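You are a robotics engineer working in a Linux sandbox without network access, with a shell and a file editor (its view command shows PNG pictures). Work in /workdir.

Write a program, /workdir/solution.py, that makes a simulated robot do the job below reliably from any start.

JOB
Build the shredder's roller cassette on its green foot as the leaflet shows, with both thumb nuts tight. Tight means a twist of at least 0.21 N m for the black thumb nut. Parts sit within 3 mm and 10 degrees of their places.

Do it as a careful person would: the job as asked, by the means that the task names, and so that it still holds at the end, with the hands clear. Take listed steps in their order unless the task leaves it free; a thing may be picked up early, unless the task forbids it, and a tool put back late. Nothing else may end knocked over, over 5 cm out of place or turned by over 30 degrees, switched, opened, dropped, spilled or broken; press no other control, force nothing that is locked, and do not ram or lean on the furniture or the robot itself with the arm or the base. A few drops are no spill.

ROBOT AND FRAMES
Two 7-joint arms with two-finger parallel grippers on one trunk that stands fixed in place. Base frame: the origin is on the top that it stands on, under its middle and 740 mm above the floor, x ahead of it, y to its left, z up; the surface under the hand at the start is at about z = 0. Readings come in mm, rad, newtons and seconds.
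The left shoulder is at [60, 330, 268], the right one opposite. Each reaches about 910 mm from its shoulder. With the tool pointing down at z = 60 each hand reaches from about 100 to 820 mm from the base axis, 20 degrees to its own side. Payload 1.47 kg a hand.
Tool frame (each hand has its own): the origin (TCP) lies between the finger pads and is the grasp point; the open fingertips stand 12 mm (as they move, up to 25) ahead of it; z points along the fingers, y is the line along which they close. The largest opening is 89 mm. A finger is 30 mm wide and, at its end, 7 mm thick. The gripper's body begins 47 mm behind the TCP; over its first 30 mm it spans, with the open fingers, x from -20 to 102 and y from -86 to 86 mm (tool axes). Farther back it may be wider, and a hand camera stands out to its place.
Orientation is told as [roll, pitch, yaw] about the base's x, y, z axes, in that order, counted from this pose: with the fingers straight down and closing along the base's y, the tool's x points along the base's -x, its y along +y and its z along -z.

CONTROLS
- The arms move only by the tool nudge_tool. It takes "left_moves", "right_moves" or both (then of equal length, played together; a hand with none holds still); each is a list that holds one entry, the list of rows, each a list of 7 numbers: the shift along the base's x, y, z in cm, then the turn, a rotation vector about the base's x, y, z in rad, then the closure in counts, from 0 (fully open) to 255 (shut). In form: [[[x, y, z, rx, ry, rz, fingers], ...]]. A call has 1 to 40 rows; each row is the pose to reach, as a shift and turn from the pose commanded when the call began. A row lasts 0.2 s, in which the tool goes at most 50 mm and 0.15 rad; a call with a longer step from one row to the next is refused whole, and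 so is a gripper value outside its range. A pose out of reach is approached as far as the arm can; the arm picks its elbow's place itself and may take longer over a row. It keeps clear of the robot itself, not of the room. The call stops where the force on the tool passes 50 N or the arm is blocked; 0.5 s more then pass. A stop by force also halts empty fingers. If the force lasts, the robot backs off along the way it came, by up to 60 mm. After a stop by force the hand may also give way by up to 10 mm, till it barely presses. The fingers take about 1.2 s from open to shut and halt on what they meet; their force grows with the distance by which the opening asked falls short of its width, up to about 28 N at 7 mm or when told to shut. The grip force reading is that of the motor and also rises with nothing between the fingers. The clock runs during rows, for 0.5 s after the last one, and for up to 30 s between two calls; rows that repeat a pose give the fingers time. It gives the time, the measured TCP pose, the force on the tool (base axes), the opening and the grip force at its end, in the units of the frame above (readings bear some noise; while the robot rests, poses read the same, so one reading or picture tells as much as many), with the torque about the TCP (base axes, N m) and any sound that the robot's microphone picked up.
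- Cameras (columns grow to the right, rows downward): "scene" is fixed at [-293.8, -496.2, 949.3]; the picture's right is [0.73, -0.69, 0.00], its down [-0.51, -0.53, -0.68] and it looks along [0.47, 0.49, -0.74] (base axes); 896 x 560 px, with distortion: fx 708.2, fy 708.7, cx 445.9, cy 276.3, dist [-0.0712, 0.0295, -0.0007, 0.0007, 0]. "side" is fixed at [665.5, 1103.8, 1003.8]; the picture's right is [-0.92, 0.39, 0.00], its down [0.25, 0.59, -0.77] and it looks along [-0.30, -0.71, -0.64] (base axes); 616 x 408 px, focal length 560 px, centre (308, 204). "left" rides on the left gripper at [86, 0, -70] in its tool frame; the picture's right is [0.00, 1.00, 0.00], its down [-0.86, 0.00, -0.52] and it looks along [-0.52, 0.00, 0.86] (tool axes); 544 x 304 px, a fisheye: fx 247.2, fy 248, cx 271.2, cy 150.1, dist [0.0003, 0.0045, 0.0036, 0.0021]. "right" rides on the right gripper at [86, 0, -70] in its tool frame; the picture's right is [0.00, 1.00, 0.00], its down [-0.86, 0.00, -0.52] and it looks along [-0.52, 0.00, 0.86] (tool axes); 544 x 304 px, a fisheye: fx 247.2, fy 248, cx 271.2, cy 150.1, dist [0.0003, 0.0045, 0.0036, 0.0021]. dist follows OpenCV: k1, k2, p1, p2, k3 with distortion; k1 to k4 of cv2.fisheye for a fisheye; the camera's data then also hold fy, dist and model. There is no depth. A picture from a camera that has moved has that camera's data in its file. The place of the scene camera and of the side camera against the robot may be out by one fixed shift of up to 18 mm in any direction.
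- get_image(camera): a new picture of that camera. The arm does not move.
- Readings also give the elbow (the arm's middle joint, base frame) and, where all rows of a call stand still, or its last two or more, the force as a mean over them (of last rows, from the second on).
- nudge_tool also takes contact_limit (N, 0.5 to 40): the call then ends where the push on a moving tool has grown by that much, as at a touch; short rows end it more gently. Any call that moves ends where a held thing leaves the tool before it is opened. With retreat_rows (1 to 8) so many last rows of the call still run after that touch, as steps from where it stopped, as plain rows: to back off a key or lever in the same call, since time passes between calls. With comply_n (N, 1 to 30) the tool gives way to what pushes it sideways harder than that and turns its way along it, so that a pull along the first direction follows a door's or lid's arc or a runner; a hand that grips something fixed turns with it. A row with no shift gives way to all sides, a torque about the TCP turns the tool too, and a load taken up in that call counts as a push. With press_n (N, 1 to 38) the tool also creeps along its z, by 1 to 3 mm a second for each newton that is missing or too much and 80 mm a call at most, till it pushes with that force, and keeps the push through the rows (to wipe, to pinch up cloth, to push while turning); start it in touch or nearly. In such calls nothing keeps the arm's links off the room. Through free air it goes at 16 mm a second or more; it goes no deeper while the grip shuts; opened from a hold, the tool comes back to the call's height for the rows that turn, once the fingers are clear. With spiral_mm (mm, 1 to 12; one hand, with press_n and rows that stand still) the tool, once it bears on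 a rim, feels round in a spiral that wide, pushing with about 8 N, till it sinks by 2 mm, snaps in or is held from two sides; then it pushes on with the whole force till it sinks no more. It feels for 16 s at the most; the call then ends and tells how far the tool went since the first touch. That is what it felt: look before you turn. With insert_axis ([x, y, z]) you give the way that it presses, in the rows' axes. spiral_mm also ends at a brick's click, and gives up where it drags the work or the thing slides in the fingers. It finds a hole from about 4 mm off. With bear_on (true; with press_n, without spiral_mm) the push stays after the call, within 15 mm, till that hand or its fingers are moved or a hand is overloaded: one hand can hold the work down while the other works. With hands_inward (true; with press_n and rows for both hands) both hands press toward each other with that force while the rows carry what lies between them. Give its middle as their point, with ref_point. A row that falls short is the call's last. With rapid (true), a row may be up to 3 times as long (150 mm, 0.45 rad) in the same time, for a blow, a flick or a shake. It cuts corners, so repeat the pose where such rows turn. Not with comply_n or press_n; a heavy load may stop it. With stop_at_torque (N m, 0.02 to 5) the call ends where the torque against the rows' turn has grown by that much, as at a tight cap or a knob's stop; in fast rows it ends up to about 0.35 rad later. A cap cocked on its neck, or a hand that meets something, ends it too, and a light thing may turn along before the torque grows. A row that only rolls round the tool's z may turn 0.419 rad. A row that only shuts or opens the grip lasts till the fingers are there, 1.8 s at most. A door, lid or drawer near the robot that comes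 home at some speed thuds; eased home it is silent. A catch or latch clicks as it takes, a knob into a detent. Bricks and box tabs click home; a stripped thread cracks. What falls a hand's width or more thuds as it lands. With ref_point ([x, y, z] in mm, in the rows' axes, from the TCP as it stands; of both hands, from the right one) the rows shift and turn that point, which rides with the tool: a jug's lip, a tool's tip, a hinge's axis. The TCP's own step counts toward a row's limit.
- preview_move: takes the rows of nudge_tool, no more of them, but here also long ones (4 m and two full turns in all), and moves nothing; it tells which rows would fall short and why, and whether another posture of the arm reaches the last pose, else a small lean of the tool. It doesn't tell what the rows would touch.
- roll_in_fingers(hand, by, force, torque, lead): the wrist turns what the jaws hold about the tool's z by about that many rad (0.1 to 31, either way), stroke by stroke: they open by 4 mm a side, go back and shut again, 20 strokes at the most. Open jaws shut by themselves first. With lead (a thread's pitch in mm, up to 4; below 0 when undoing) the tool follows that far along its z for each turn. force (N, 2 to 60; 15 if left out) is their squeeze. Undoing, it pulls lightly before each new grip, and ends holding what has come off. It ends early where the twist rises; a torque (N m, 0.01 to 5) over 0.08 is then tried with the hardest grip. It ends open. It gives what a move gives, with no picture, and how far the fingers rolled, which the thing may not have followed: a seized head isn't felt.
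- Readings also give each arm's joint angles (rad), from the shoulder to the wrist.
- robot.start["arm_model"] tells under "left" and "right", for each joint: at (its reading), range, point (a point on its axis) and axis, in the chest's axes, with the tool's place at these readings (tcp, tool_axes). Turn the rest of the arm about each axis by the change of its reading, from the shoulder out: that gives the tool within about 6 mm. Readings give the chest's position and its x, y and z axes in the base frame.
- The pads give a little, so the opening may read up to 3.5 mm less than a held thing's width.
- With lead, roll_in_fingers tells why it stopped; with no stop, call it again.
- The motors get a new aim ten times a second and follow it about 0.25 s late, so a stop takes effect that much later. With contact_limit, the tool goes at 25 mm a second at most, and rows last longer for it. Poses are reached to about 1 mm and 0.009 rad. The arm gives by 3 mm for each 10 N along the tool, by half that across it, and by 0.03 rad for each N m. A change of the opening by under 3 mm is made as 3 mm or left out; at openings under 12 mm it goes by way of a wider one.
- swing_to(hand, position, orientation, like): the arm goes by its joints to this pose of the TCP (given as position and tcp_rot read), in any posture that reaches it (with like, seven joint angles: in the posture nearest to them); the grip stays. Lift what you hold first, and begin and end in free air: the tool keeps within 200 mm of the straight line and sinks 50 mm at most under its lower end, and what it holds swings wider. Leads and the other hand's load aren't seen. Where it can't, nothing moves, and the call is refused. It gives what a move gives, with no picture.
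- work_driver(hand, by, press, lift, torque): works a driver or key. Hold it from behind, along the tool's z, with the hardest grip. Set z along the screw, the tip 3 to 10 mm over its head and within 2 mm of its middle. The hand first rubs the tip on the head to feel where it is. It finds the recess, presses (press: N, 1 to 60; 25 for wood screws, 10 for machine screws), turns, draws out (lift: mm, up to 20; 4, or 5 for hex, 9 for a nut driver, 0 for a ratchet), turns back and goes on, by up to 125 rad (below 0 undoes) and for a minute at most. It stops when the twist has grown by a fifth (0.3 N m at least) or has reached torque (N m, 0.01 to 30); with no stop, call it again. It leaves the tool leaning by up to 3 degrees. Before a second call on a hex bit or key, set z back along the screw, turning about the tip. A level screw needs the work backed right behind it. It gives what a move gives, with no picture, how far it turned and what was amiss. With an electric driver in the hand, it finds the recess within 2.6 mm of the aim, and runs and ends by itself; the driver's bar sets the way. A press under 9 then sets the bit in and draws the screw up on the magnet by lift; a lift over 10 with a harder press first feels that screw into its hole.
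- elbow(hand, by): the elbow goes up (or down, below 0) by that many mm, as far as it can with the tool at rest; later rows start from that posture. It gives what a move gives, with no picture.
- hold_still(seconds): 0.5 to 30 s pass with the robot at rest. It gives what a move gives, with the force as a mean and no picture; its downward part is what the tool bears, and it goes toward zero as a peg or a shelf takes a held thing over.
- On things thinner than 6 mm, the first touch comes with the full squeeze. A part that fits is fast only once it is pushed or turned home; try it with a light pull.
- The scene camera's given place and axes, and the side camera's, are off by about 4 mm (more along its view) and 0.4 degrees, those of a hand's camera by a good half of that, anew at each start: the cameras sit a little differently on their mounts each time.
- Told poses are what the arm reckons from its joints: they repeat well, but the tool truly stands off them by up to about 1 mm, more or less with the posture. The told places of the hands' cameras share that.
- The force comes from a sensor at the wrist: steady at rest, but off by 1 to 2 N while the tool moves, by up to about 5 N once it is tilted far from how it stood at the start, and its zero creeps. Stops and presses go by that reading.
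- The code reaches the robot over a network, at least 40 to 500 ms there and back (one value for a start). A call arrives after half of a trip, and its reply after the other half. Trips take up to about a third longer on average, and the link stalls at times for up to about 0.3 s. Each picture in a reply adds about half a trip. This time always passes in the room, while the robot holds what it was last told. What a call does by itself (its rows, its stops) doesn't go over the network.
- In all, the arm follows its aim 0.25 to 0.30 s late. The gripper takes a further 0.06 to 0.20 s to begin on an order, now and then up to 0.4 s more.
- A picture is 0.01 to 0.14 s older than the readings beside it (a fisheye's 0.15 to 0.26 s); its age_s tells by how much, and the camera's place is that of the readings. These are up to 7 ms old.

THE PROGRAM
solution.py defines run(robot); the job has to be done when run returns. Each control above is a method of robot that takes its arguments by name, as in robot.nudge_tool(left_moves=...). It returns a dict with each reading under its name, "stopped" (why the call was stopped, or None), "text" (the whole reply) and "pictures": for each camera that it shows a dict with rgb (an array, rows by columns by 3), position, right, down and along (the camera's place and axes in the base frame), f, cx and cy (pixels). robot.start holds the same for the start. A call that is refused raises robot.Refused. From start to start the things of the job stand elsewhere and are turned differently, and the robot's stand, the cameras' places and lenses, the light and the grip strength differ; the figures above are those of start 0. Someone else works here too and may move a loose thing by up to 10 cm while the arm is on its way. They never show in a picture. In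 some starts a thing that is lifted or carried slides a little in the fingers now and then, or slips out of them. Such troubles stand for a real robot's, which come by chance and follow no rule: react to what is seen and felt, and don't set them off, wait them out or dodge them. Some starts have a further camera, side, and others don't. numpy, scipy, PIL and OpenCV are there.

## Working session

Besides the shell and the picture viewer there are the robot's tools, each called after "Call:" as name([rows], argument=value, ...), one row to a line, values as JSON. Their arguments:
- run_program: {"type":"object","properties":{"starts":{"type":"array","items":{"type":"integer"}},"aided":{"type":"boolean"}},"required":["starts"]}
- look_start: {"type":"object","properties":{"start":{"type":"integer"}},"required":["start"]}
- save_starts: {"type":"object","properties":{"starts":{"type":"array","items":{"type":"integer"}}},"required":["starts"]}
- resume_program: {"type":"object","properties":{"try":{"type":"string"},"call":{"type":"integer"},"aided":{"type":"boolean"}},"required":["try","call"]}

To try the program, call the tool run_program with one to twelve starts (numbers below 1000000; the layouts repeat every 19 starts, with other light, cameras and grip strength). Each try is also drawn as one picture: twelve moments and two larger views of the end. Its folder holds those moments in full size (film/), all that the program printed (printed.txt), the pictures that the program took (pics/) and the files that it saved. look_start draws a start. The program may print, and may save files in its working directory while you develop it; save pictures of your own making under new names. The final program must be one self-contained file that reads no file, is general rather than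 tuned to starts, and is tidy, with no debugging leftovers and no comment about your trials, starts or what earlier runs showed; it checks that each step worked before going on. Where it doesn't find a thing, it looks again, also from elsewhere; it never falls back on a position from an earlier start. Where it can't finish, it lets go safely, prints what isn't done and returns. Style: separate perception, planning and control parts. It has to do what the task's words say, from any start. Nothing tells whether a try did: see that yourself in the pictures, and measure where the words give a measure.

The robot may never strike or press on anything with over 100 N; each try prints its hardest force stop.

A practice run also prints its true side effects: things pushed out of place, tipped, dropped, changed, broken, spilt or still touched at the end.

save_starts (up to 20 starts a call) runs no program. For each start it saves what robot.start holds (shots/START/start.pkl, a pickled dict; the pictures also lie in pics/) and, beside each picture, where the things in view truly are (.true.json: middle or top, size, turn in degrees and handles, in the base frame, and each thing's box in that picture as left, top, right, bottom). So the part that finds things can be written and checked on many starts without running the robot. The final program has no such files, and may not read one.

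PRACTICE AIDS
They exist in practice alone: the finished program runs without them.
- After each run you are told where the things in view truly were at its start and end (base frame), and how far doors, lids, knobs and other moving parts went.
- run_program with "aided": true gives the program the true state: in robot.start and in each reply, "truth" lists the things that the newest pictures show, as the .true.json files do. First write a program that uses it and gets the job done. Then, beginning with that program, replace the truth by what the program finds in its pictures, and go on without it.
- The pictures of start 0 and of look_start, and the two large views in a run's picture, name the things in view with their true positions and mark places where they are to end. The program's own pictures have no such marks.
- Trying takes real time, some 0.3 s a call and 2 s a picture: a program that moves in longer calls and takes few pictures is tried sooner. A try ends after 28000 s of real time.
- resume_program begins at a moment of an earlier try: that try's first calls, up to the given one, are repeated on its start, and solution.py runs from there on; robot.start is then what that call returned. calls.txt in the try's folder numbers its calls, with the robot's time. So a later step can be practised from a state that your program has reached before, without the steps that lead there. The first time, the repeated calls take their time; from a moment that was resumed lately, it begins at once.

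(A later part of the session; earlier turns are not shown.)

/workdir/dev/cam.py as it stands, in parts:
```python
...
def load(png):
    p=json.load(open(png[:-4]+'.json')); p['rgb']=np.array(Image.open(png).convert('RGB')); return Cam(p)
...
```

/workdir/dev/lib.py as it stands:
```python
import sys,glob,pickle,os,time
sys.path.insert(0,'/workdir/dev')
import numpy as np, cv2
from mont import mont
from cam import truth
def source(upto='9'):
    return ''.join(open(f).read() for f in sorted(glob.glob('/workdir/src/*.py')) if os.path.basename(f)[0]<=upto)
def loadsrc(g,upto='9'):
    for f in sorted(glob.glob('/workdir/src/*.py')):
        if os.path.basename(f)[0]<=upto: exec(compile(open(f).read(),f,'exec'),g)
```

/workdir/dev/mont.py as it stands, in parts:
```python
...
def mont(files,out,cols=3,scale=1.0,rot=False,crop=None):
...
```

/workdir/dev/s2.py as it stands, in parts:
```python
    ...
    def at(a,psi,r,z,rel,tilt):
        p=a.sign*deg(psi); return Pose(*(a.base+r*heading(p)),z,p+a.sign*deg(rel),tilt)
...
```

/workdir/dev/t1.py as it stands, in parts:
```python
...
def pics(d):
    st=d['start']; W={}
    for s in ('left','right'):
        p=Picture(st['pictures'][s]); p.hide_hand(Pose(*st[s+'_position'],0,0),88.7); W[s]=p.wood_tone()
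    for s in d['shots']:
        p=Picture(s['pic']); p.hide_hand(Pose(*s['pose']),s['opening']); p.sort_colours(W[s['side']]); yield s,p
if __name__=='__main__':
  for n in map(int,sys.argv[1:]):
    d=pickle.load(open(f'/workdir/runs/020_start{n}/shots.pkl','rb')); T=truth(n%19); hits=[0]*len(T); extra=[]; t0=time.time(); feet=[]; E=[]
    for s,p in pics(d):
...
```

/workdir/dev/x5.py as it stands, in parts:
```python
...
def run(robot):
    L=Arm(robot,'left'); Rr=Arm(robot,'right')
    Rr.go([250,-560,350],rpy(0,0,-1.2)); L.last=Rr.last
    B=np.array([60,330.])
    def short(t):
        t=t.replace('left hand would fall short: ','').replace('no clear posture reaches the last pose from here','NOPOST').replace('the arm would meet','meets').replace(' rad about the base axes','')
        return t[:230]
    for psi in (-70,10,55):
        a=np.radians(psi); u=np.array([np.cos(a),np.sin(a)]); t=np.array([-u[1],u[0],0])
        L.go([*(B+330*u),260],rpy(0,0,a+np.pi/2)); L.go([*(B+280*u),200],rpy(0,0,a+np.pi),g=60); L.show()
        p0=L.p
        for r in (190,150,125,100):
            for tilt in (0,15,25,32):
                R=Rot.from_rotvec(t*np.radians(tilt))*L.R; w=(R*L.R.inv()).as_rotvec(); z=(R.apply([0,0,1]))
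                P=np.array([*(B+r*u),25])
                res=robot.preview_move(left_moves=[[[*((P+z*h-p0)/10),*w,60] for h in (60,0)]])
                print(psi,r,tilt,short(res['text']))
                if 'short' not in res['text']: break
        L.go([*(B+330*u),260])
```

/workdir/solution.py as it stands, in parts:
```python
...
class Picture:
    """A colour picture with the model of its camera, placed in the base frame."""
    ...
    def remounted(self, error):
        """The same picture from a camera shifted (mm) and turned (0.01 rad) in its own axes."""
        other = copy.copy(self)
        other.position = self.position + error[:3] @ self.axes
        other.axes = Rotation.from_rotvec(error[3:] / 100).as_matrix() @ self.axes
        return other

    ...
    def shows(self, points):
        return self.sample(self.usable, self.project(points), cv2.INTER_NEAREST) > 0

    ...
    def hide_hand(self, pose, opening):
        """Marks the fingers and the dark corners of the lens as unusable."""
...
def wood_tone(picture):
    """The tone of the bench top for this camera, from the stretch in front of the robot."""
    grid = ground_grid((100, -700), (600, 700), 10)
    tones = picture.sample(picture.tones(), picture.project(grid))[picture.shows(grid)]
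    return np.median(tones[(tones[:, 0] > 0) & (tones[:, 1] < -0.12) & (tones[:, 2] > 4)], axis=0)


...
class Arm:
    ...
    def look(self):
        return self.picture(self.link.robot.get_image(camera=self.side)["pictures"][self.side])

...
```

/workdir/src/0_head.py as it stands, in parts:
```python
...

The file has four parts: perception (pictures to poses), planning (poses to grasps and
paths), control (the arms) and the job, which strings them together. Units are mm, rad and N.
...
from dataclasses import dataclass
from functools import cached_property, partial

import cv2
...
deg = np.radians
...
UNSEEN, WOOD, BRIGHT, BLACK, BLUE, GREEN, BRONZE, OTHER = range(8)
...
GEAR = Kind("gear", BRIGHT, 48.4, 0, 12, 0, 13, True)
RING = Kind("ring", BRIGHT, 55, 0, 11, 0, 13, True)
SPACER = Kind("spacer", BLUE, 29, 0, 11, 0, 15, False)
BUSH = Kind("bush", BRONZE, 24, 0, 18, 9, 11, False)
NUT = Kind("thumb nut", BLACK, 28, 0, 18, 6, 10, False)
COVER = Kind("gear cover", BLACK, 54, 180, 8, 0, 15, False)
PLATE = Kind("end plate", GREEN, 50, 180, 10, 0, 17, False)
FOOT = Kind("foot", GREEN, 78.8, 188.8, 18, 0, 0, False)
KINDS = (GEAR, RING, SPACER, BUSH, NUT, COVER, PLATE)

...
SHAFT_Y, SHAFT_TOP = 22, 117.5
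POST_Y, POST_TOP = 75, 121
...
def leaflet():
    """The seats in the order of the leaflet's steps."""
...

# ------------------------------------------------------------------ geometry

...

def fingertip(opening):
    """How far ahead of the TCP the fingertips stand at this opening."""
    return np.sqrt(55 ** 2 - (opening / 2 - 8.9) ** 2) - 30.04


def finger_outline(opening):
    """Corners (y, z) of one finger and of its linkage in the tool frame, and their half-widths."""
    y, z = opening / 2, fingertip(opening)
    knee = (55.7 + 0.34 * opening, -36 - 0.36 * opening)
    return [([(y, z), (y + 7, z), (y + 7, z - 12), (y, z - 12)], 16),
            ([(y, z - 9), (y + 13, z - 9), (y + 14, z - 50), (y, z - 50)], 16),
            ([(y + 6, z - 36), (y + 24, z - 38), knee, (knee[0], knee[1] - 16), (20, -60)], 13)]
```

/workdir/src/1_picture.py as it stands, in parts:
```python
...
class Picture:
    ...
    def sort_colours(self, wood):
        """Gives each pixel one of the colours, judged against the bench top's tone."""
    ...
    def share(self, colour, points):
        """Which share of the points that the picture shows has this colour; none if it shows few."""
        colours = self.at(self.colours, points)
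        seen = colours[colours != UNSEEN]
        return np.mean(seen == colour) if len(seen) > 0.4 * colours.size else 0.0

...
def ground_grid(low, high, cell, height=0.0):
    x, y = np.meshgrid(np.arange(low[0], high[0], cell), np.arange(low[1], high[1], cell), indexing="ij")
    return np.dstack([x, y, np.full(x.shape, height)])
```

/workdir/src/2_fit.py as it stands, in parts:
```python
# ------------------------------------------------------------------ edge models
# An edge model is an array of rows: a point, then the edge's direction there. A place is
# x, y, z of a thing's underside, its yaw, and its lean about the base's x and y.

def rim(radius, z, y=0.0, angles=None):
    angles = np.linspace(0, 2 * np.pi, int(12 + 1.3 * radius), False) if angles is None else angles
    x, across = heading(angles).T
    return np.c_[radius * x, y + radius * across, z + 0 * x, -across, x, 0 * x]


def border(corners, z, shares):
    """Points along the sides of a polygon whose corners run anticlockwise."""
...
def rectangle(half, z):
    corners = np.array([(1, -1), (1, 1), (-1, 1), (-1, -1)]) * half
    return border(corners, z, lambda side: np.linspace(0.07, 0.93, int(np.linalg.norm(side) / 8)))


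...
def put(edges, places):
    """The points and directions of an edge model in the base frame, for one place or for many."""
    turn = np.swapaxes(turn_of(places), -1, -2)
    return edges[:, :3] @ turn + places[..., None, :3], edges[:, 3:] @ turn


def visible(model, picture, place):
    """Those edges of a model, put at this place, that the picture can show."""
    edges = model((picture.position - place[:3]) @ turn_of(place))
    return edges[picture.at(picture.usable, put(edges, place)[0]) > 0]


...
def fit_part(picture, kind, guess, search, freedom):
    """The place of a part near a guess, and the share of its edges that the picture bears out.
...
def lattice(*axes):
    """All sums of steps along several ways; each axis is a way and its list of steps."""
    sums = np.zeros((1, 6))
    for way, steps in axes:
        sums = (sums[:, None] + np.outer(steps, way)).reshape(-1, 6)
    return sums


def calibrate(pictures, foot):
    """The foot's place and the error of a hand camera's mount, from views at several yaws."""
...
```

View /workdir/tmp/a.png

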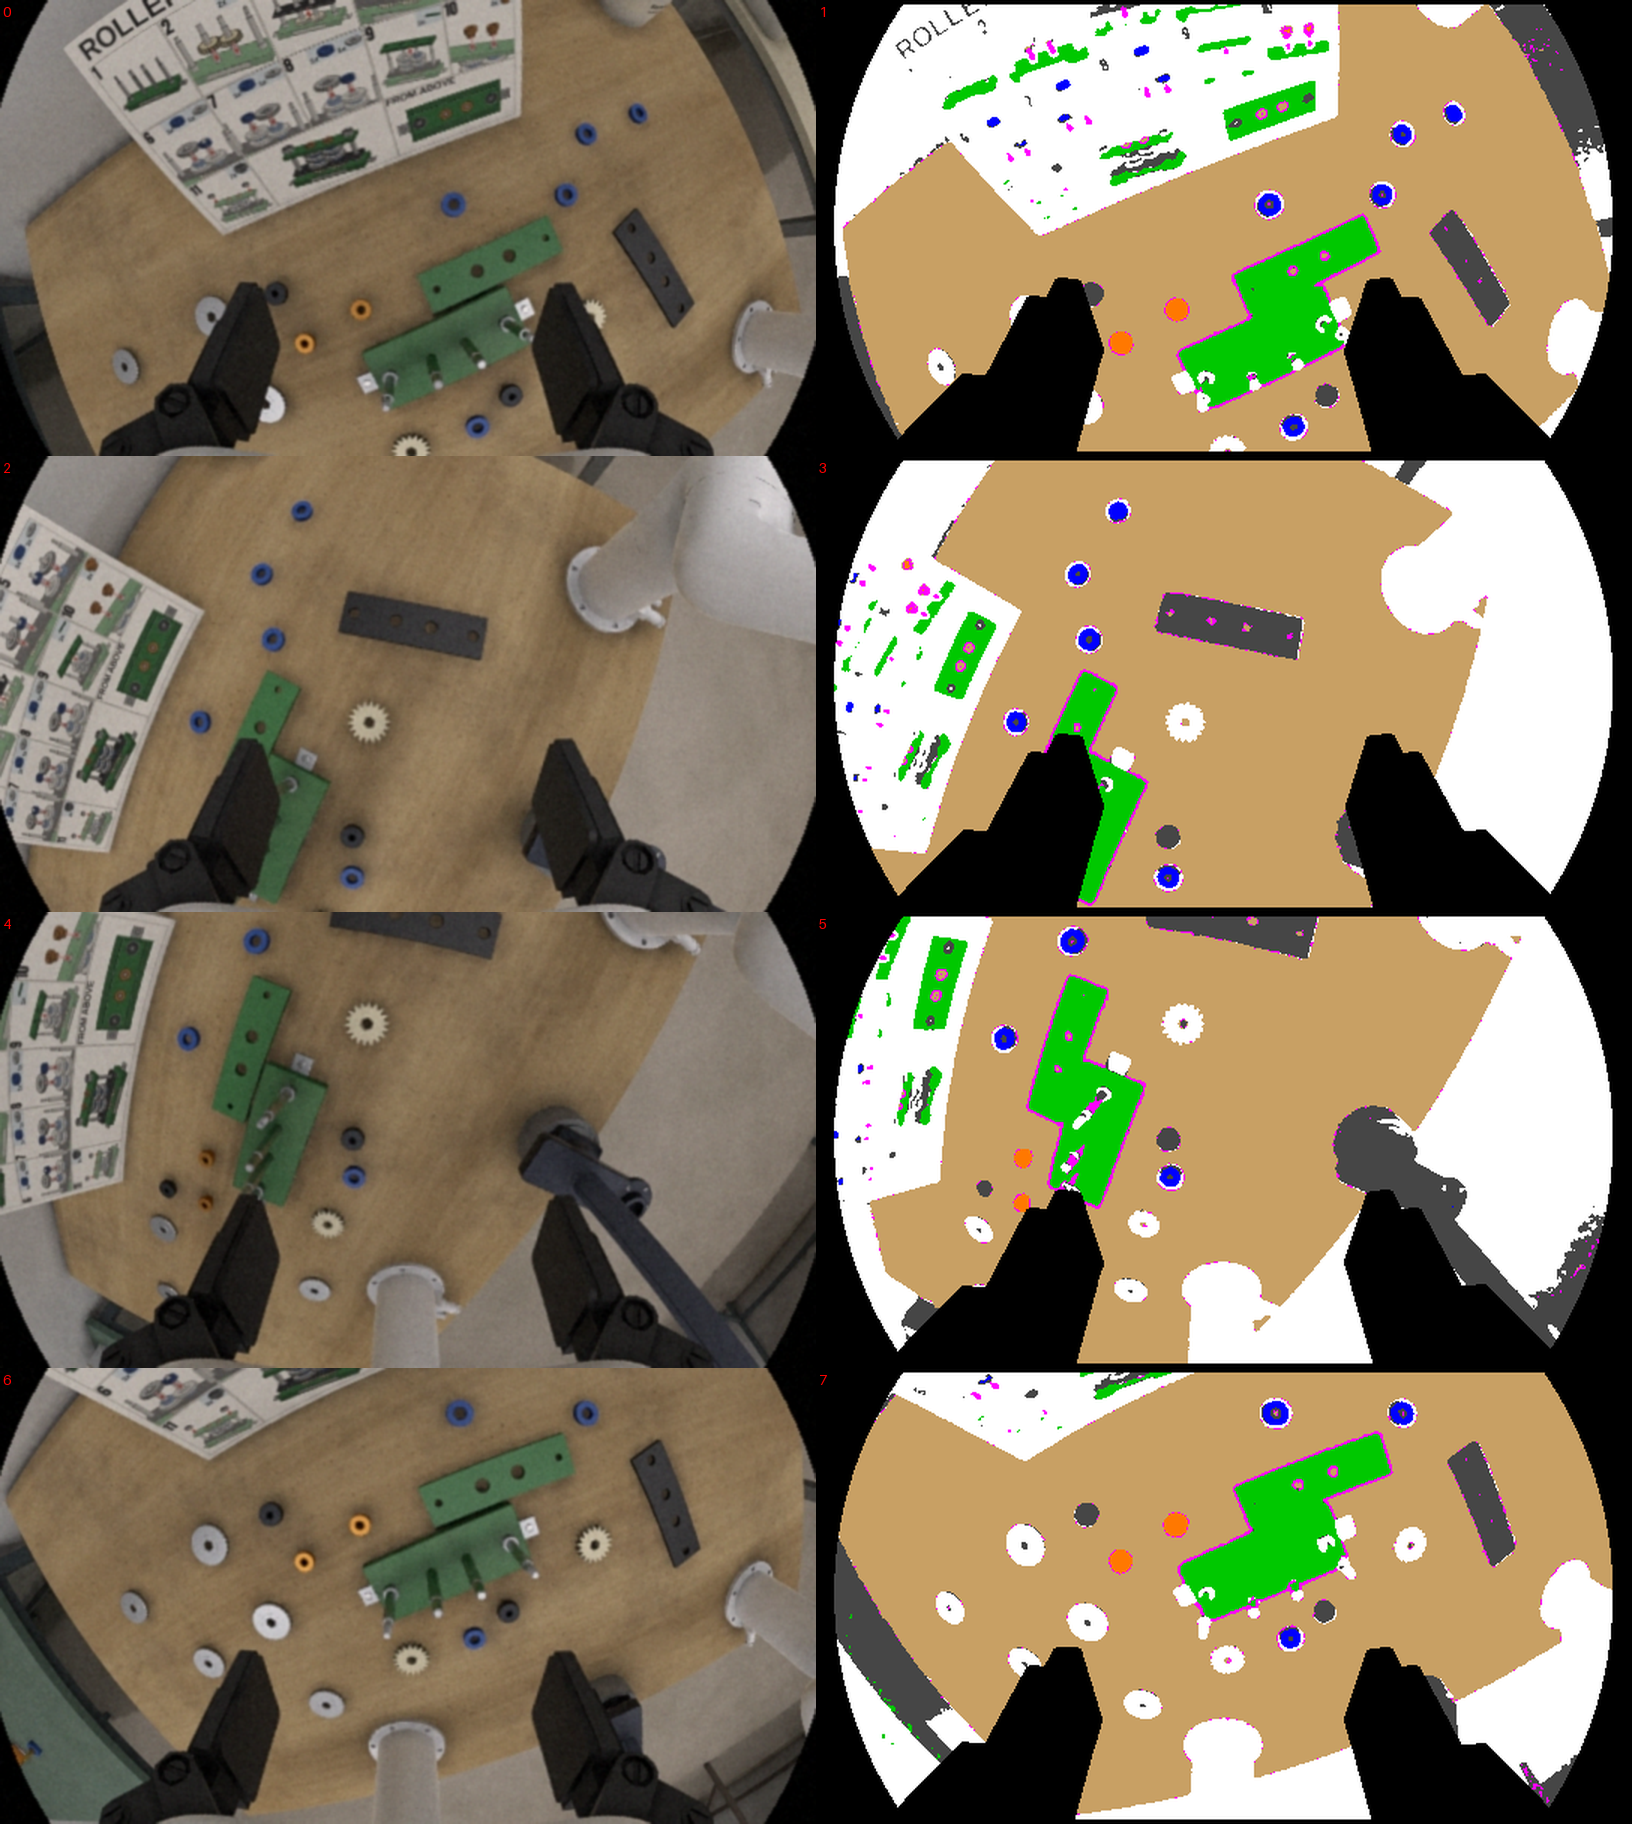

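```bash
cd /workdir/dev && python3 - <<'EOF'
from t1 import *
ims=[]
for n in (2,12,17):
    d=pickle.load(open(f'/workdir/runs/020_start{n}/shots.pkl','rb'))
    P=[p for s,p in pics(d)]
    for z in (0,40,70,90,110,140,200):
        g=ground_grid((-200,-200),(200,200),1.6,z); free=np.zeros(g.shape[:2],bool)
        for p in P:
            c=p.at(p.colours,g); free|=(c!=BLACK)&(c!=UNSEEN)&(c!=OTHER)&(c!=BLUE)
        im=np.repeat((free*200+30).astype(np.uint8)[...,None],3,2)
        for k in range(0,250,31): im[k+1,:,0]=120; im[:,k+1,0]=120
        im[125,:]=(0,0,255); im[:,125]=(0,0,255)
        ims.append(im[::-1,::-1].copy())
mont(ims,'/workdir/tmp/a.png',7,1)
EOF
```

```text
(no output)
```

View /workdir/tmp/a.png

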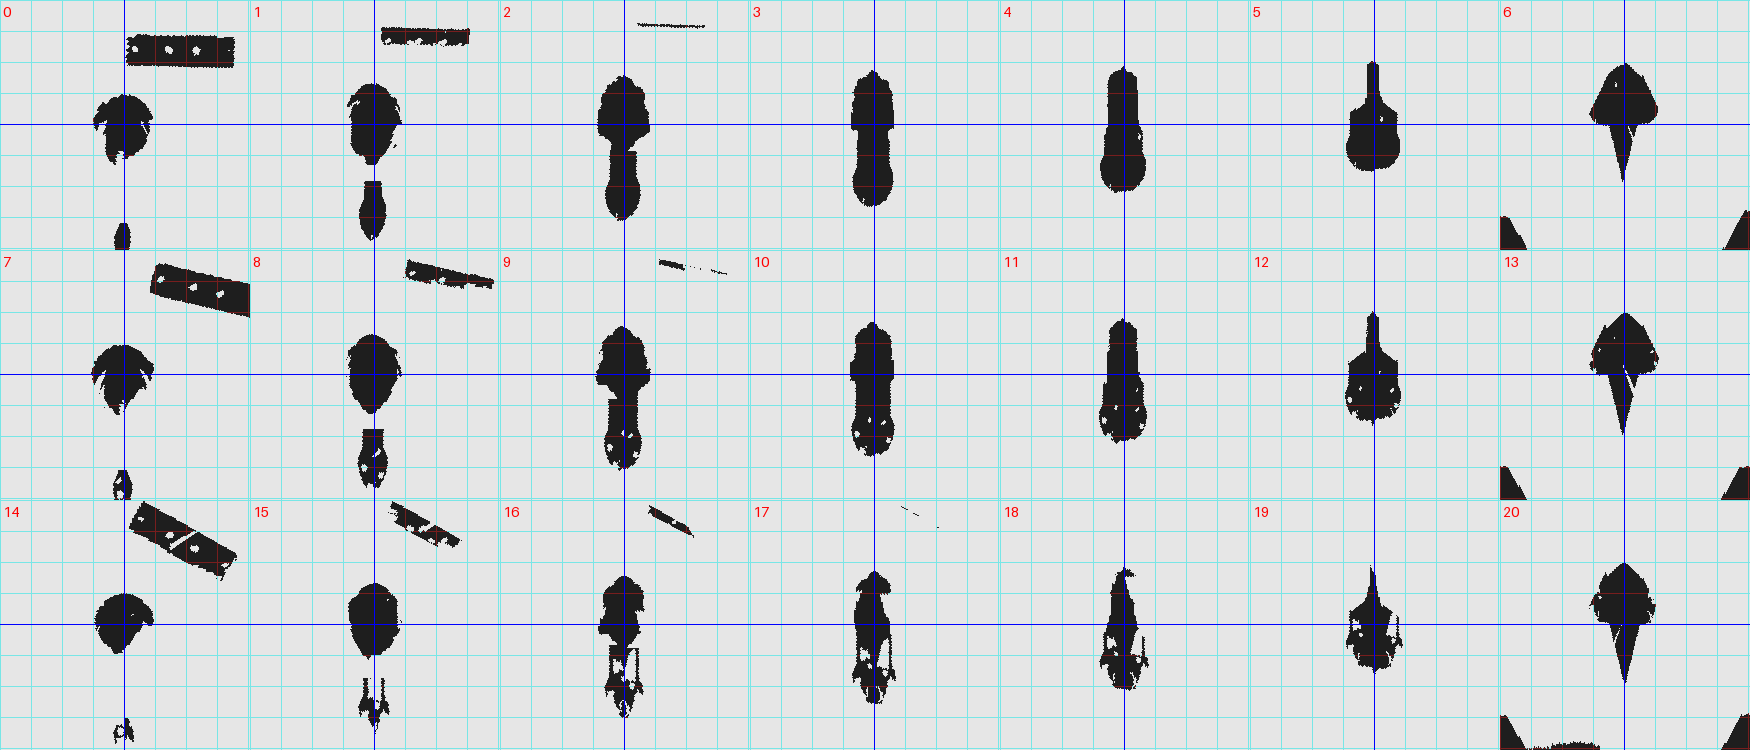

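```bash
cd /workdir && cat > src/3_find.py <<'EOF'
# ------------------------------------------------------------------ finding things

@dataclass(eq=False)
class Part:
    """A part that was seen: from how far at the nearest, and how often."""
    kind: Kind
    place: np.ndarray
    distance: float = 0.0
    sightings: int = 1


def outline_of(kind, place, margin=0.0, z=0.0):
    """Points around a thing at this place, that far outside it and that high above its underside."""
    radius = kind.width / 2 + margin
    return put(rectangle((radius, kind.length / 2 + margin), z) if kind.length else rim(radius, z), place)[0]


def face_of(kind, place):
    """Points on the top face of a thing at this place."""
    return outline_of(kind, place, -min(8, (kind.width - kind.bore) / 4), kind.height)


def disc(radius):
    return cv2.getStructuringElement(cv2.MORPH_ELLIPSE, (2 * int(radius) + 1,) * 2)


def top_view(picture, height, cell):
    """The picture's colours on a level plane, as far as the camera looks down steeply enough."""
    grid = ground_grid(picture.position[:2] - 480, picture.position[:2] + 480, cell, height)
    steep = np.linalg.norm(grid[..., :2] - picture.position[:2], axis=-1) < 1.45 * picture.position[2]
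    return picture.at(picture.colours, grid) * steep, grid[..., :2]


def patches_of(colours, colour, cell):
    """Where a top view has this colour, with bores and other small gaps filled."""
    patches = cv2.morphologyEx((colours == colour).astype(np.uint8), cv2.MORPH_CLOSE, disc(1))
    _, gaps, stats, _ = cv2.connectedComponentsWithStats(1 - patches, connectivity=4)
    return patches | (stats[:, cv2.CC_STAT_AREA] * cell ** 2 < 600)[gaps]


def round_patches(picture, kinds):
    """The kinds and rough places of round patches that have a part's colour and size."""
    colours, grid = top_view(picture, 9, 2)
    for kind in kinds:
        depth = cv2.distanceTransform(patches_of(colours, kind.colour, 2), cv2.DIST_L2, 5) * 4 / kind.width
        cores = (depth > 0.7) & (depth < 1.45) & (depth > cv2.dilate(depth, disc(kind.width / 4)) - 0.1)
        _, _, stats, middles = cv2.connectedComponentsWithStats(cores.astype(np.uint8))
        for (_, _, *size, _), middle in zip(stats[1:], middles[1:]):
            if max(size) < 0.35 * kind.width:
                yield kind, np.array([*grid[0, 0] + 2 * middle[::-1], 0, 0, 0, 0])


def bar_patches(picture, kinds):
    """The kinds and rough places of bars that fill a patch of their colour and stand out from it."""
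    colours, grid = top_view(picture, 9, 4)
    around = ground_grid((-112, -112), (113, 113), 4)[..., :2]
    for kind in kinds:
        patches = patches_of(colours, kind.colour, 4)
        _, _, stats, _ = cv2.connectedComponentsWithStats(patches)
        for left, top, columns, rows, area in stats[1:]:
            if not 0.6 < 16 * area / (kind.width * kind.length) < 4:
                continue
            crop, trials = np.s_[top:top + rows, left:left + columns], []
            for yaw in deg(np.arange(0, 180, 4)):
                beyond = box_distance(around, (0, 0, yaw, kind.width / 2, kind.length / 2))
                inside, band = beyond == 0, (beyond > 2) & (beyond < 14)
                merit = cv2.filter2D(patches[crop].astype(np.float32), -1, inside / inside.sum() - band / band.sum(),
                                     borderType=cv2.BORDER_CONSTANT)
                trials.append((merit.max(), *grid[crop].reshape(-1, 2)[merit.argmax()], 0, yaw, 0, 0))
            if max(trials)[0] > 0.5:
                yield kind, np.array(max(trials)[1:])


def fit_on_bench(picture, kind, guess):
    """The place of a part that lies flat near a guess, or None, and how well it shows."""
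    steps = np.arange(-6, 6.1, 1.5)
    turns = deg(np.arange(-30, 30, 4)) if kind.hexagon else deg([-3, 0, 3]) if kind.length else [0]
    place, agreement = fit_part(picture, kind, guess, lattice((X, steps), (Y, steps), (YAW, turns)),
                                np.array([5 * X, 5 * Y, 0.1 * YAW]))
    if (agreement < 0.55 or picture.share(kind.colour, face_of(kind, place)) < 0.6
            or picture.share(WOOD, outline_of(kind, place, 12, kind.height / 2)) < 0.45):
        return None, 0.0
    return place, agreement


def find_parts(picture):
    """The parts that lie flat on the bench in this picture."""
    parts = []
    for kind, guess in [*round_patches(picture, DISCS), *bar_patches(picture, BARS)]:
        place, agreement = fit_on_bench(picture, kind, guess)
        if place is not None:
            parts.append((agreement, Part(kind, place, np.linalg.norm(place[:3] - picture.position))))
    return [part for agreement, part in parts
            if not any(more > agreement and apart(other.place, part.place) < 15 for more, other in parts)]


def find_foot(picture):
    """The rough place of the bare foot, with its label toward the robot, or None."""
    for _, guess in bar_patches(picture, [FOOT]):
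        steps = np.arange(-12, 12.1, 2)
        trials = guess + lattice((X, steps), (Y, steps), (YAW, deg(np.arange(-6, 6.1, 2))))
        edges = visible(foot_edges, picture, guess)
        if len(edges) < 50:
            continue
        contrast = picture.contrast(*put(edges, trials)).mean(1)
        place = trials[contrast.argmax()]
        if contrast.max() > 0.4 and picture.share(WOOD, outline_of(FOOT, place, 20, 9)) > 0.5:
            place[3] = wrap(place[3] + np.pi * (heading(place[3]) @ place[:2] < 0))
            return place
    return None


def fit_in_hand(picture, kind, guess, yaw):
    """The place of a held part, which may have slid or turned between the pads, or None."""
    forward, sideways = heading(yaw) @ [X, Y], heading(yaw + np.pi / 2) @ [X, Y]
    pitch = heading(yaw + np.pi / 2) @ [LEAN_X, LEAN_Y]
    turns = deg(np.arange(-9, 10, 3)) if kind.hexagon else [0]
    search = lattice((forward, np.arange(-15, 15.1, 1)), (Z, np.arange(-10, 6.1, 1)), (YAW, turns))
    place, agreement = fit_part(picture, kind, guess, search,
                                np.array([3 * forward, 0.5 * sideways, 3 * Z, 0.05 * YAW, 0.03 * pitch]))
    note("  in hand", agreement, (place - guess) @ np.array([forward, sideways, Z, YAW * 57.3, pitch * 57.3]).T)  #D
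    return place if agreement > 0.5 else None


def height_on_pins(picture, kind, seat):
    """How far above its seat a part hangs on the pins, or None if it is not on them."""
    search = lattice((Z, np.arange(-5, POST_TOP + 2 - seat[2], 0.5)))
    place, agreement = fit_part(picture, kind, seat, search, np.array([0.3 * X, 0.3 * Y, 3 * Z, 0.03 * YAW]))
    note("  on pins", agreement, picture.share(kind.colour, face_of(kind, place)), place - seat)  #D
    if agreement < 0.5 or picture.share(kind.colour, face_of(kind, place)) < 0.5:
        return None
    return place[2] - seat[2]


class Bench:
    """What the pictures have told of the bench: its bare stretches, the foot and the parts."""

    CELL = 4

    def __init__(self):
        self.grid = ground_grid((-300, -1100), (1100, 1100), self.CELL)
        self.bare = np.zeros(self.grid.shape[:2], np.uint8)
        self.foot = None
        self.loose = []
        self.built = []

    def note_wood(self, picture, doubt=0):
        wood = (picture.at(picture.colours, self.grid) == WOOD).astype(np.uint8)
        wood = cv2.morphologyEx(wood, cv2.MORPH_OPEN, disc(3))
        self.bare |= cv2.erode(wood, disc(doubt / self.CELL))

    def note_parts(self, picture):
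        self.loose = [part for part in self.loose if picture.share(WOOD, face_of(part.kind, part.place)) < 0.7]
        for part in find_parts(picture):
            if min(box_distance(part.place[:2], body) - body.rounding for body in STAND + self.foot_bodies()[:1]) < 8:
                continue
            twins = [old for old in self.loose if apart(old.place, part.place) < 0.7 * part.kind.width]
            same = [old for old in twins if old.kind is part.kind and apart(old.place, part.place) < 14]
            nearest = min([part] + same, key=lambda seen: seen.distance - 30 * (seen is part))
            nearest.sightings = 1 + sum(old.sightings for old in same)
            if same or not any(old.distance < part.distance - 100 for old in twins):
                self.loose = [old for old in self.loose if old not in twins] + [nearest]
                if nearest.sightings > 1:
                    self.note_low(nearest.kind, nearest.place, 14)

    def note_low(self, kind, place, margin):
        """What hides the wood here is a known thing and not a tall one."""
        body = body_of(kind, place)
        self.bare |= box_distance(self.grid[..., :2], body) < body.rounding + margin

    def note_foot(self, place):
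        self.foot = place
        self.note_low(FOOT, place, 36)

    def foot_bodies(self):
        if self.foot is None:
            return []
        x, y, _, yaw = self.foot[:4]
        return [body_of(FOOT, self.foot), Body(x, y, yaw, 15, 122, 0, 8)] + [
            Body(*self.foot[:2] + side * along * heading(yaw + np.pi / 2), 0, 0, 0, 8, top)
            for along, _, top in PINS for side in (1, -1)]

    def sure_of(self, kind):
        return [part for part in self.loose if part.kind is kind and part.sightings > 1]


EOF
cat > src/4_plan.py <<'EOF'
# ================================================================== PLANNING

@cache
def hand_points(opening):
    """Points on those faces of the gripper that can meet something below or beside it."""
    points = []
    for corners, half in finger_outline(opening):
        for y, z, _ in border(np.array(corners), 0, lambda side: np.arange(0, 1, 9 / np.linalg.norm(side)))[:, :3]:
            points += [(x, side * y, z) for x in (-half, 0, half) for side in (1, -1)]
    for back, front, half, behind in HAND_BLOCKS:
        face = ground_grid((0, -1), (1.01, 1.01), 0.25)[:, ::2].reshape(-1, 3)
        points += [(back + x * (front - back), y * half, -z) for x, y, _ in face for z in (behind, behind + 50)]
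    return np.array(points)


class Room:
    """The free space as it is known now. Whatever hides the bench and is not known counts as tall."""

    AHEAD = heading(deg(np.arange(-60, 61, 3)))

    def __init__(self, bench, without=None):
        self.origin = bench.grid[0, 0, :2]
        hidden = cv2.morphologyEx(1 - bench.bare, cv2.MORPH_OPEN, disc(3))
        self.gap = cv2.distanceTransform(1 - hidden, cv2.DIST_L2, 5) * bench.CELL - bench.CELL
        _, labels, stats, _ = cv2.connectedComponentsWithStats(bench.bare)
        top = bench.grid[labels == 1 + stats[1:, cv2.CC_STAT_AREA].argmax()][::5, :2]
        self.walls = (top @ self.AHEAD.T).max(0)
        self.bodies = STAND + bench.foot_bodies() + [
            body_of(part.kind, part.place) for part in bench.loose + bench.built if part is not without]

    def clearance(self, points):
        """The least distance from these points to anything that stands on or behind the bench."""
        ground, z = points[:, :2], points[:, 2]
        cells = np.clip(((ground - self.origin) / Bench.CELL).round().astype(int), 0, np.subtract(self.gap.shape, 1))
        gaps = [np.maximum(self.gap[tuple(cells.T)], z - TALL), self.walls - ground @ self.AHEAD.T]
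        gaps += [np.maximum(box_distance(ground, body) - body.rounding, z - body.top)
                 for body in self.bodies if apart(body, ground[0]) < 450 and body.top > z.min() - 40]
        return min(40, *(gap.min() for gap in gaps))

    def clearance_along(self, poses, shape):
        return min(self.clearance(from_tool(shape, pose)) for pose in poses)


def polar(base, point):
    x, y = np.subtract(point[:2], base)
    return np.arctan2(y, x), np.hypot(x, y)


def eased(length):
    """Shares of a way of this many full steps, with a soft start and a soft end."""
    count = int(np.ceil(length)) + 2
    speeds = np.minimum(np.minimum(np.arange(1, count + 1), np.arange(count, 0, -1)), 3)
    return (np.cumsum(speeds) / speeds.sum())[:, None]


def line(start, goal, step=STEP):
    change = np.subtract(goal, start)
    length = max(np.linalg.norm(change[:3]) / step, np.linalg.norm(change[3:]) / TURN_STEP)
    return start + change * eased(length) if length > 0.02 else np.array([goal])


def arc(base, start, goal):
    """The way from one pose to another around the arm's own base."""
    first, last = (np.array([*polar(base, pose), *pose[2:]]) for pose in (start, goal))
    change = last - first
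    length = np.linalg.norm([change[0] * max(first[1], last[1]), change[1], change[2]])
    steps = first + change * eased(max(length / STEP, np.linalg.norm(change[3:]) / TURN_STEP))
    return np.c_[base + steps[:, 1:2] * heading(steps[:, 0]), steps[:, 2:]]


def backed(pose, distance):
    return Pose(*from_tool(np.array([0, 0, -distance]), pose), *pose[3:])


def route(room, base, start, goal, shape):
    """The way to a pose: back along the fingers, across as low as is free, and down again."""
    ends = [backed(pose, max(0, CARRY_Z - pose.z) / np.cos(pose.tilt)) for pose in (start, goal)]
    for height in (CARRY_Z, TALL + 50):
        first, last = (pose._replace(z=max(pose.z, height)) for pose in ends)
        across = arc(base, first, last)
        if room.clearance_along(across, shape) > 12:
            break
    legs = [(start, ends[0]), (ends[0], first), None, (last, ends[1]), (ends[1], goal)]
    return np.vstack([line(*leg) if leg else across for leg in legs if not leg or apart(*leg, 3) > 2])


# A grasp: the hand's pose, and the opening with which it comes down.
Grasp = namedtuple("Grasp", "arm pose opening cost")


def grasp_pose(kind, place, yaw, tilt, offset):
    """The pose with the part that far along the tool's x and the fingers' lower corner just clear."""
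    tips = place[:2] + offset * heading(yaw)
    return backed(Pose(*tips, place[2] + kind.waist + 1.5 + 15 * abs(np.sin(tilt)), yaw, tilt), fingertip(kind.width))


def grasp_choices(kind):
    """The turns against the part, tilts and offsets with which a kind can be gripped."""
    if kind.length:
        return [(turn, tilt, offset) for turn in deg([90, 270]) for tilt in (0, -0.2, 0.2, -0.4, 0.4)
                for offset in range(-70, 71, 10)]
    return [(turn, tilt, -8 * np.sign(tilt)) for turn in deg(np.arange(0, 360, 20 if kind is GEAR else 15))
            for tilt in (0, -0.26, 0.26, -0.44, 0.44)]


def grasps(room, arm, part, upright_only=False):
    """The ways in which this arm can take a part without touching anything else, best first."""
    found = []
    for turn, tilt, offset in grasp_choices(part.kind):
        pose = arm.wound(grasp_pose(part.kind, part.place, part.place[3] + turn, tilt, offset))
        strain = arm.strain(pose)
        if strain == np.inf or tilt and (upright_only or any(grasp.cost < 3 for grasp in found)):
            continue
        for spare in (16, 8):
            opening = round(part.kind.width + spare)
            clearance = room.clearance_along([pose, backed(pose, 70)][:1 + bool(tilt)], hand_points(opening))
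            if clearance > 3:
                cost = strain + (30 / clearance) ** 2 / 6 + (spare < 16) + abs(offset) / 20 + (tilt != 0) * 5 + abs(tilt) * 4
                found.append(Grasp(arm, pose, opening, cost))
                break
    return sorted(found, key=lambda grasp: grasp.cost)


def free_spots(room, arm, shape):
    """Poses in which the arm can set its load down in the open, as it holds it now; best first."""
    start = arm.pose
    found = []
    for bearing, radius in product(deg(np.arange(-90, 91, 8)), range(270, 520, 35)):
        pose = start._replace(yaw=start.yaw + bearing - polar(arm.base, start)[0])
        pose = Pose(*arm.base + radius * heading(bearing), *pose[2:])
        around = outline_of(RING, np.array([*pose[:2], 0, 0, 0, 0]), 50, 60)
        clearance = min(room.clearance_along([pose], shape), room.clearance(around))
        if clearance > 10 and arm.strain(pose) < np.inf:
            found.append((apart(pose, start) / 20 - clearance, pose))
    return [pose for _, pose in sorted(found)]


def seat_place(foot, seat):
    return foot + np.array([*seat.y * heading(foot[3] + np.pi / 2), seat.z, seat.turn, 0, 0])


def hold_of(pose, place):
    """A held part's place against the hand: along and across its yaw, up, and its turn."""
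    x, y = place[:2] - pose[:2]
    return np.array([*x * heading(-pose.yaw) + y * heading(np.pi / 2 - pose.yaw), place[2] - pose.z, place[3] - pose.yaw])


def held_place(pose, hold):
    shift = hold[0] * heading(pose.yaw) + hold[1] * heading(pose.yaw + np.pi / 2)
    return np.array([*pose[:2] + shift, pose.z + hold[2], pose.yaw + hold[3], 0, 0])


def pose_over(arm, kind, seat, hold, z):
    """The upright pose that holds a part in line with its seat, its underside at this height."""
    yaw = arm.foot[3] + arm.sign * np.pi / 2
    if kind.hexagon or kind.length:
        yaw += wrap(seat[3] - hold[3] - yaw, np.pi if kind.length else np.pi / 3)
    shift = held_place(Pose(0, 0, 0, yaw, 0), hold)[:3]
    return arm.wound(Pose(*np.array([*seat[:2], z]) - shift, yaw, 0))


EOF
cat > src/5_control.py <<'EOF'
# ================================================================== CONTROL

class Mishap(Exception):
    """A step did not work out; the job looks anew and tries again."""


class Link:
    """The robot, together with its newest readings."""

    def __init__(self, robot):
        self.robot = robot
        self.reading = robot.start

    def call(self, control, **arguments):
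        self.reading = getattr(self.robot, control)(**arguments)
        return self.reading["stopped"]


class Arm:
    """One arm with its gripper and its hand camera."""

    def __init__(self, link, side):
        self.link, self.side = link, side
        self.sign = 1 if side == "left" else -1
        self.base = np.array(BASES[side])
        self.opening = FULL_OPENING
        self.mount = np.zeros(6)
        self.wood = None
        self.foot = None
        self.parked = False

    def read(self, name):
        return np.array(self.link.reading[f"{self.side}_{name}"], float)

    @property
    def pose(self):
        """The measured pose, with the yaw counted on through full turns as the wrist has them."""
        position, (_, tilt, yaw) = self.read("position"), self.read("tcp_rot")
        wrist = polar(self.base, position)[0] + self.sign * (self.read("joint angles")[6] + np.pi)
        return Pose(*position, wrist + wrap(yaw - wrist), tilt)

    def wound(self, pose):
        """The same pose with its yaw counted within the wrist's range."""
        middle = polar(self.base, pose)[0] + self.sign * np.pi
        return pose._replace(yaw=middle + wrap(pose.yaw - middle))

    def strain(self, pose):
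        """How awkward a pose is for this arm; infinite where it is surely out of reach."""
        bearing, _ = polar(self.base, pose)
        twist = abs(pose.yaw - bearing - self.sign * np.pi)
        radius = apart(self.base, backed(pose, WRIST_LENGTH))
        if twist > deg(155) or not 195 < radius < 790:
            return np.inf
        return (twist / 2) ** 4 / 2 + max(0, 240 - radius) / 20 + max(0, radius - 600) / 60

    def picture(self, data):
        picture = Picture(data).remounted(self.mount)
        picture.hide_hand(self.pose, self.read("opening"))
        if self.wood is None:
            self.wood = picture.wood_tone()
        picture.sort_colours(self.wood)
        return picture

    def look(self):
        return self.picture(self.link.robot.get_image(camera=self.side)["pictures"][self.side])

    def rows(self, poses, origin=None):
        """The rows that lead through these poses, from the measured pose or from a given one."""
        poses = np.array(poses)
        position, turn = self.read("position"), Rotation.from_euler("xyz", self.read("tcp_rot"))
        if origin is not None:
            position, turn = origin[:3], Rotation.from_euler("yz", origin[[4, 3]])
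        turns = Rotation.from_euler("yz", poses[:, [4, 3]]) * turn.inv()
        return self.with_fingers(np.c_[(poses[:, :3] - position) / 10, turns.as_rotvec()])

    def with_fingers(self, moves):
        closure = np.clip((FULL_OPENING - self.opening) / 0.349, 0, 255)
        return {f"{self.side}_moves": [[[*map(float, move), float(closure)] for move in moves]]}

    def can_follow(self, poses):
        sparse = np.array(poses)[::-(len(poses) // 20 + 1)][::-1]
        return "would fall short" not in self.link.robot.preview_move(**self.rows(sparse))["text"]

    def follow(self, poses, **guards):
        """Goes through the poses and tells why it stopped early, if it did."""
        self.parked = False
        for first in range(0, len(poses), 40):
            rows = self.rows(poses[first:first + 40], poses[first - 1] if first else None)
            stopped = self.link.call("nudge_tool", **rows, **guards)
            if stopped:
                return stopped
        return None

    def travel(self, poses):
        """Goes through free air, and makes sure of having arrived."""
        stopped = self.follow(np.vstack([poses, poses[-1:]]))
        if stopped or apart(self.pose, poses[-1], 3) > 6 or abs(wrap(self.pose.yaw - poses[-1][3])) > 0.1:
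            raise Mishap(f"the {self.side} hand did not get where it was sent ({stopped})")

    def settle(self, goal):
        """Closes in on a pose near by until the readings agree with it."""
        for _ in range(4):
            if apart(self.pose, goal) < 0.6 and abs(self.pose.z - goal.z) < 1 and abs(self.pose.yaw - goal.yaw) < 0.012:
                return
            self.travel(line(self.pose, goal) if apart(self.pose, goal, 3) > 8 or abs(self.pose.yaw - goal.yaw) > 0.1
                        else np.array([goal]))

    def feel_to(self, goal, limit=TOUCH):
        """Goes slowly and straight to a pose; tells whether something stopped it."""
        count = int(np.ceil(apart(self.pose, goal, 3) / 4)) + 1
        stopped = self.follow(np.linspace(self.pose, goal, count + 1)[1:], contact_limit=limit)
        return stopped is not None

    def fingers(self, opening):
        self.opening = opening
        self.link.call("nudge_tool", **self.with_fingers([np.zeros(6)]))

    def holds(self, kind):
        return abs(self.read("opening") - kind.width + 1) < 4

    def twist(self, angle, step, **guards):
        """Turns the hand clockwise about the upright; tells whether the torque stopped it."""
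        angles = np.linspace(0, angle, int(np.ceil(angle / step)) + 1)[1:]
        stopped = self.link.call("nudge_tool", **self.with_fingers([(0, 0, 0, 0, 0, -turn) for turn in angles]), **guards)
        if stopped and "torque" not in stopped:
            raise Mishap(stopped)
        return stopped is not None


EOF
cat > src/6_job.py <<'EOF'
# ================================================================== THE JOB

class Job:
    """Looks over the bench, then brings one part after the other to its seat."""

    def __init__(self, robot):
        self.link = Link(robot)
        self.arms = [Arm(self.link, side) for side in BASES]
        self.active = self.arms[0]
        self.bench = Bench()
        scene = Picture(robot.start["pictures"]["scene"])
        scene.sort_colours(scene.wood_tone())
        self.bench.note_wood(scene, doubt=30)
        for arm in self.arms:
            self.bench.note_wood(arm.picture(robot.start["pictures"][arm.side]))

    # ---------------------------------------------------------------- getting about

    def way(self, arm, goal, load=()):
        shape = np.vstack([hand_points(round(arm.read("opening").item())), *load])
        return route(Room(self.bench), arm.base, arm.pose, goal, shape)

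    def go(self, arm, goal, load=()):
        arm.travel(self.way(arm, goal, load))

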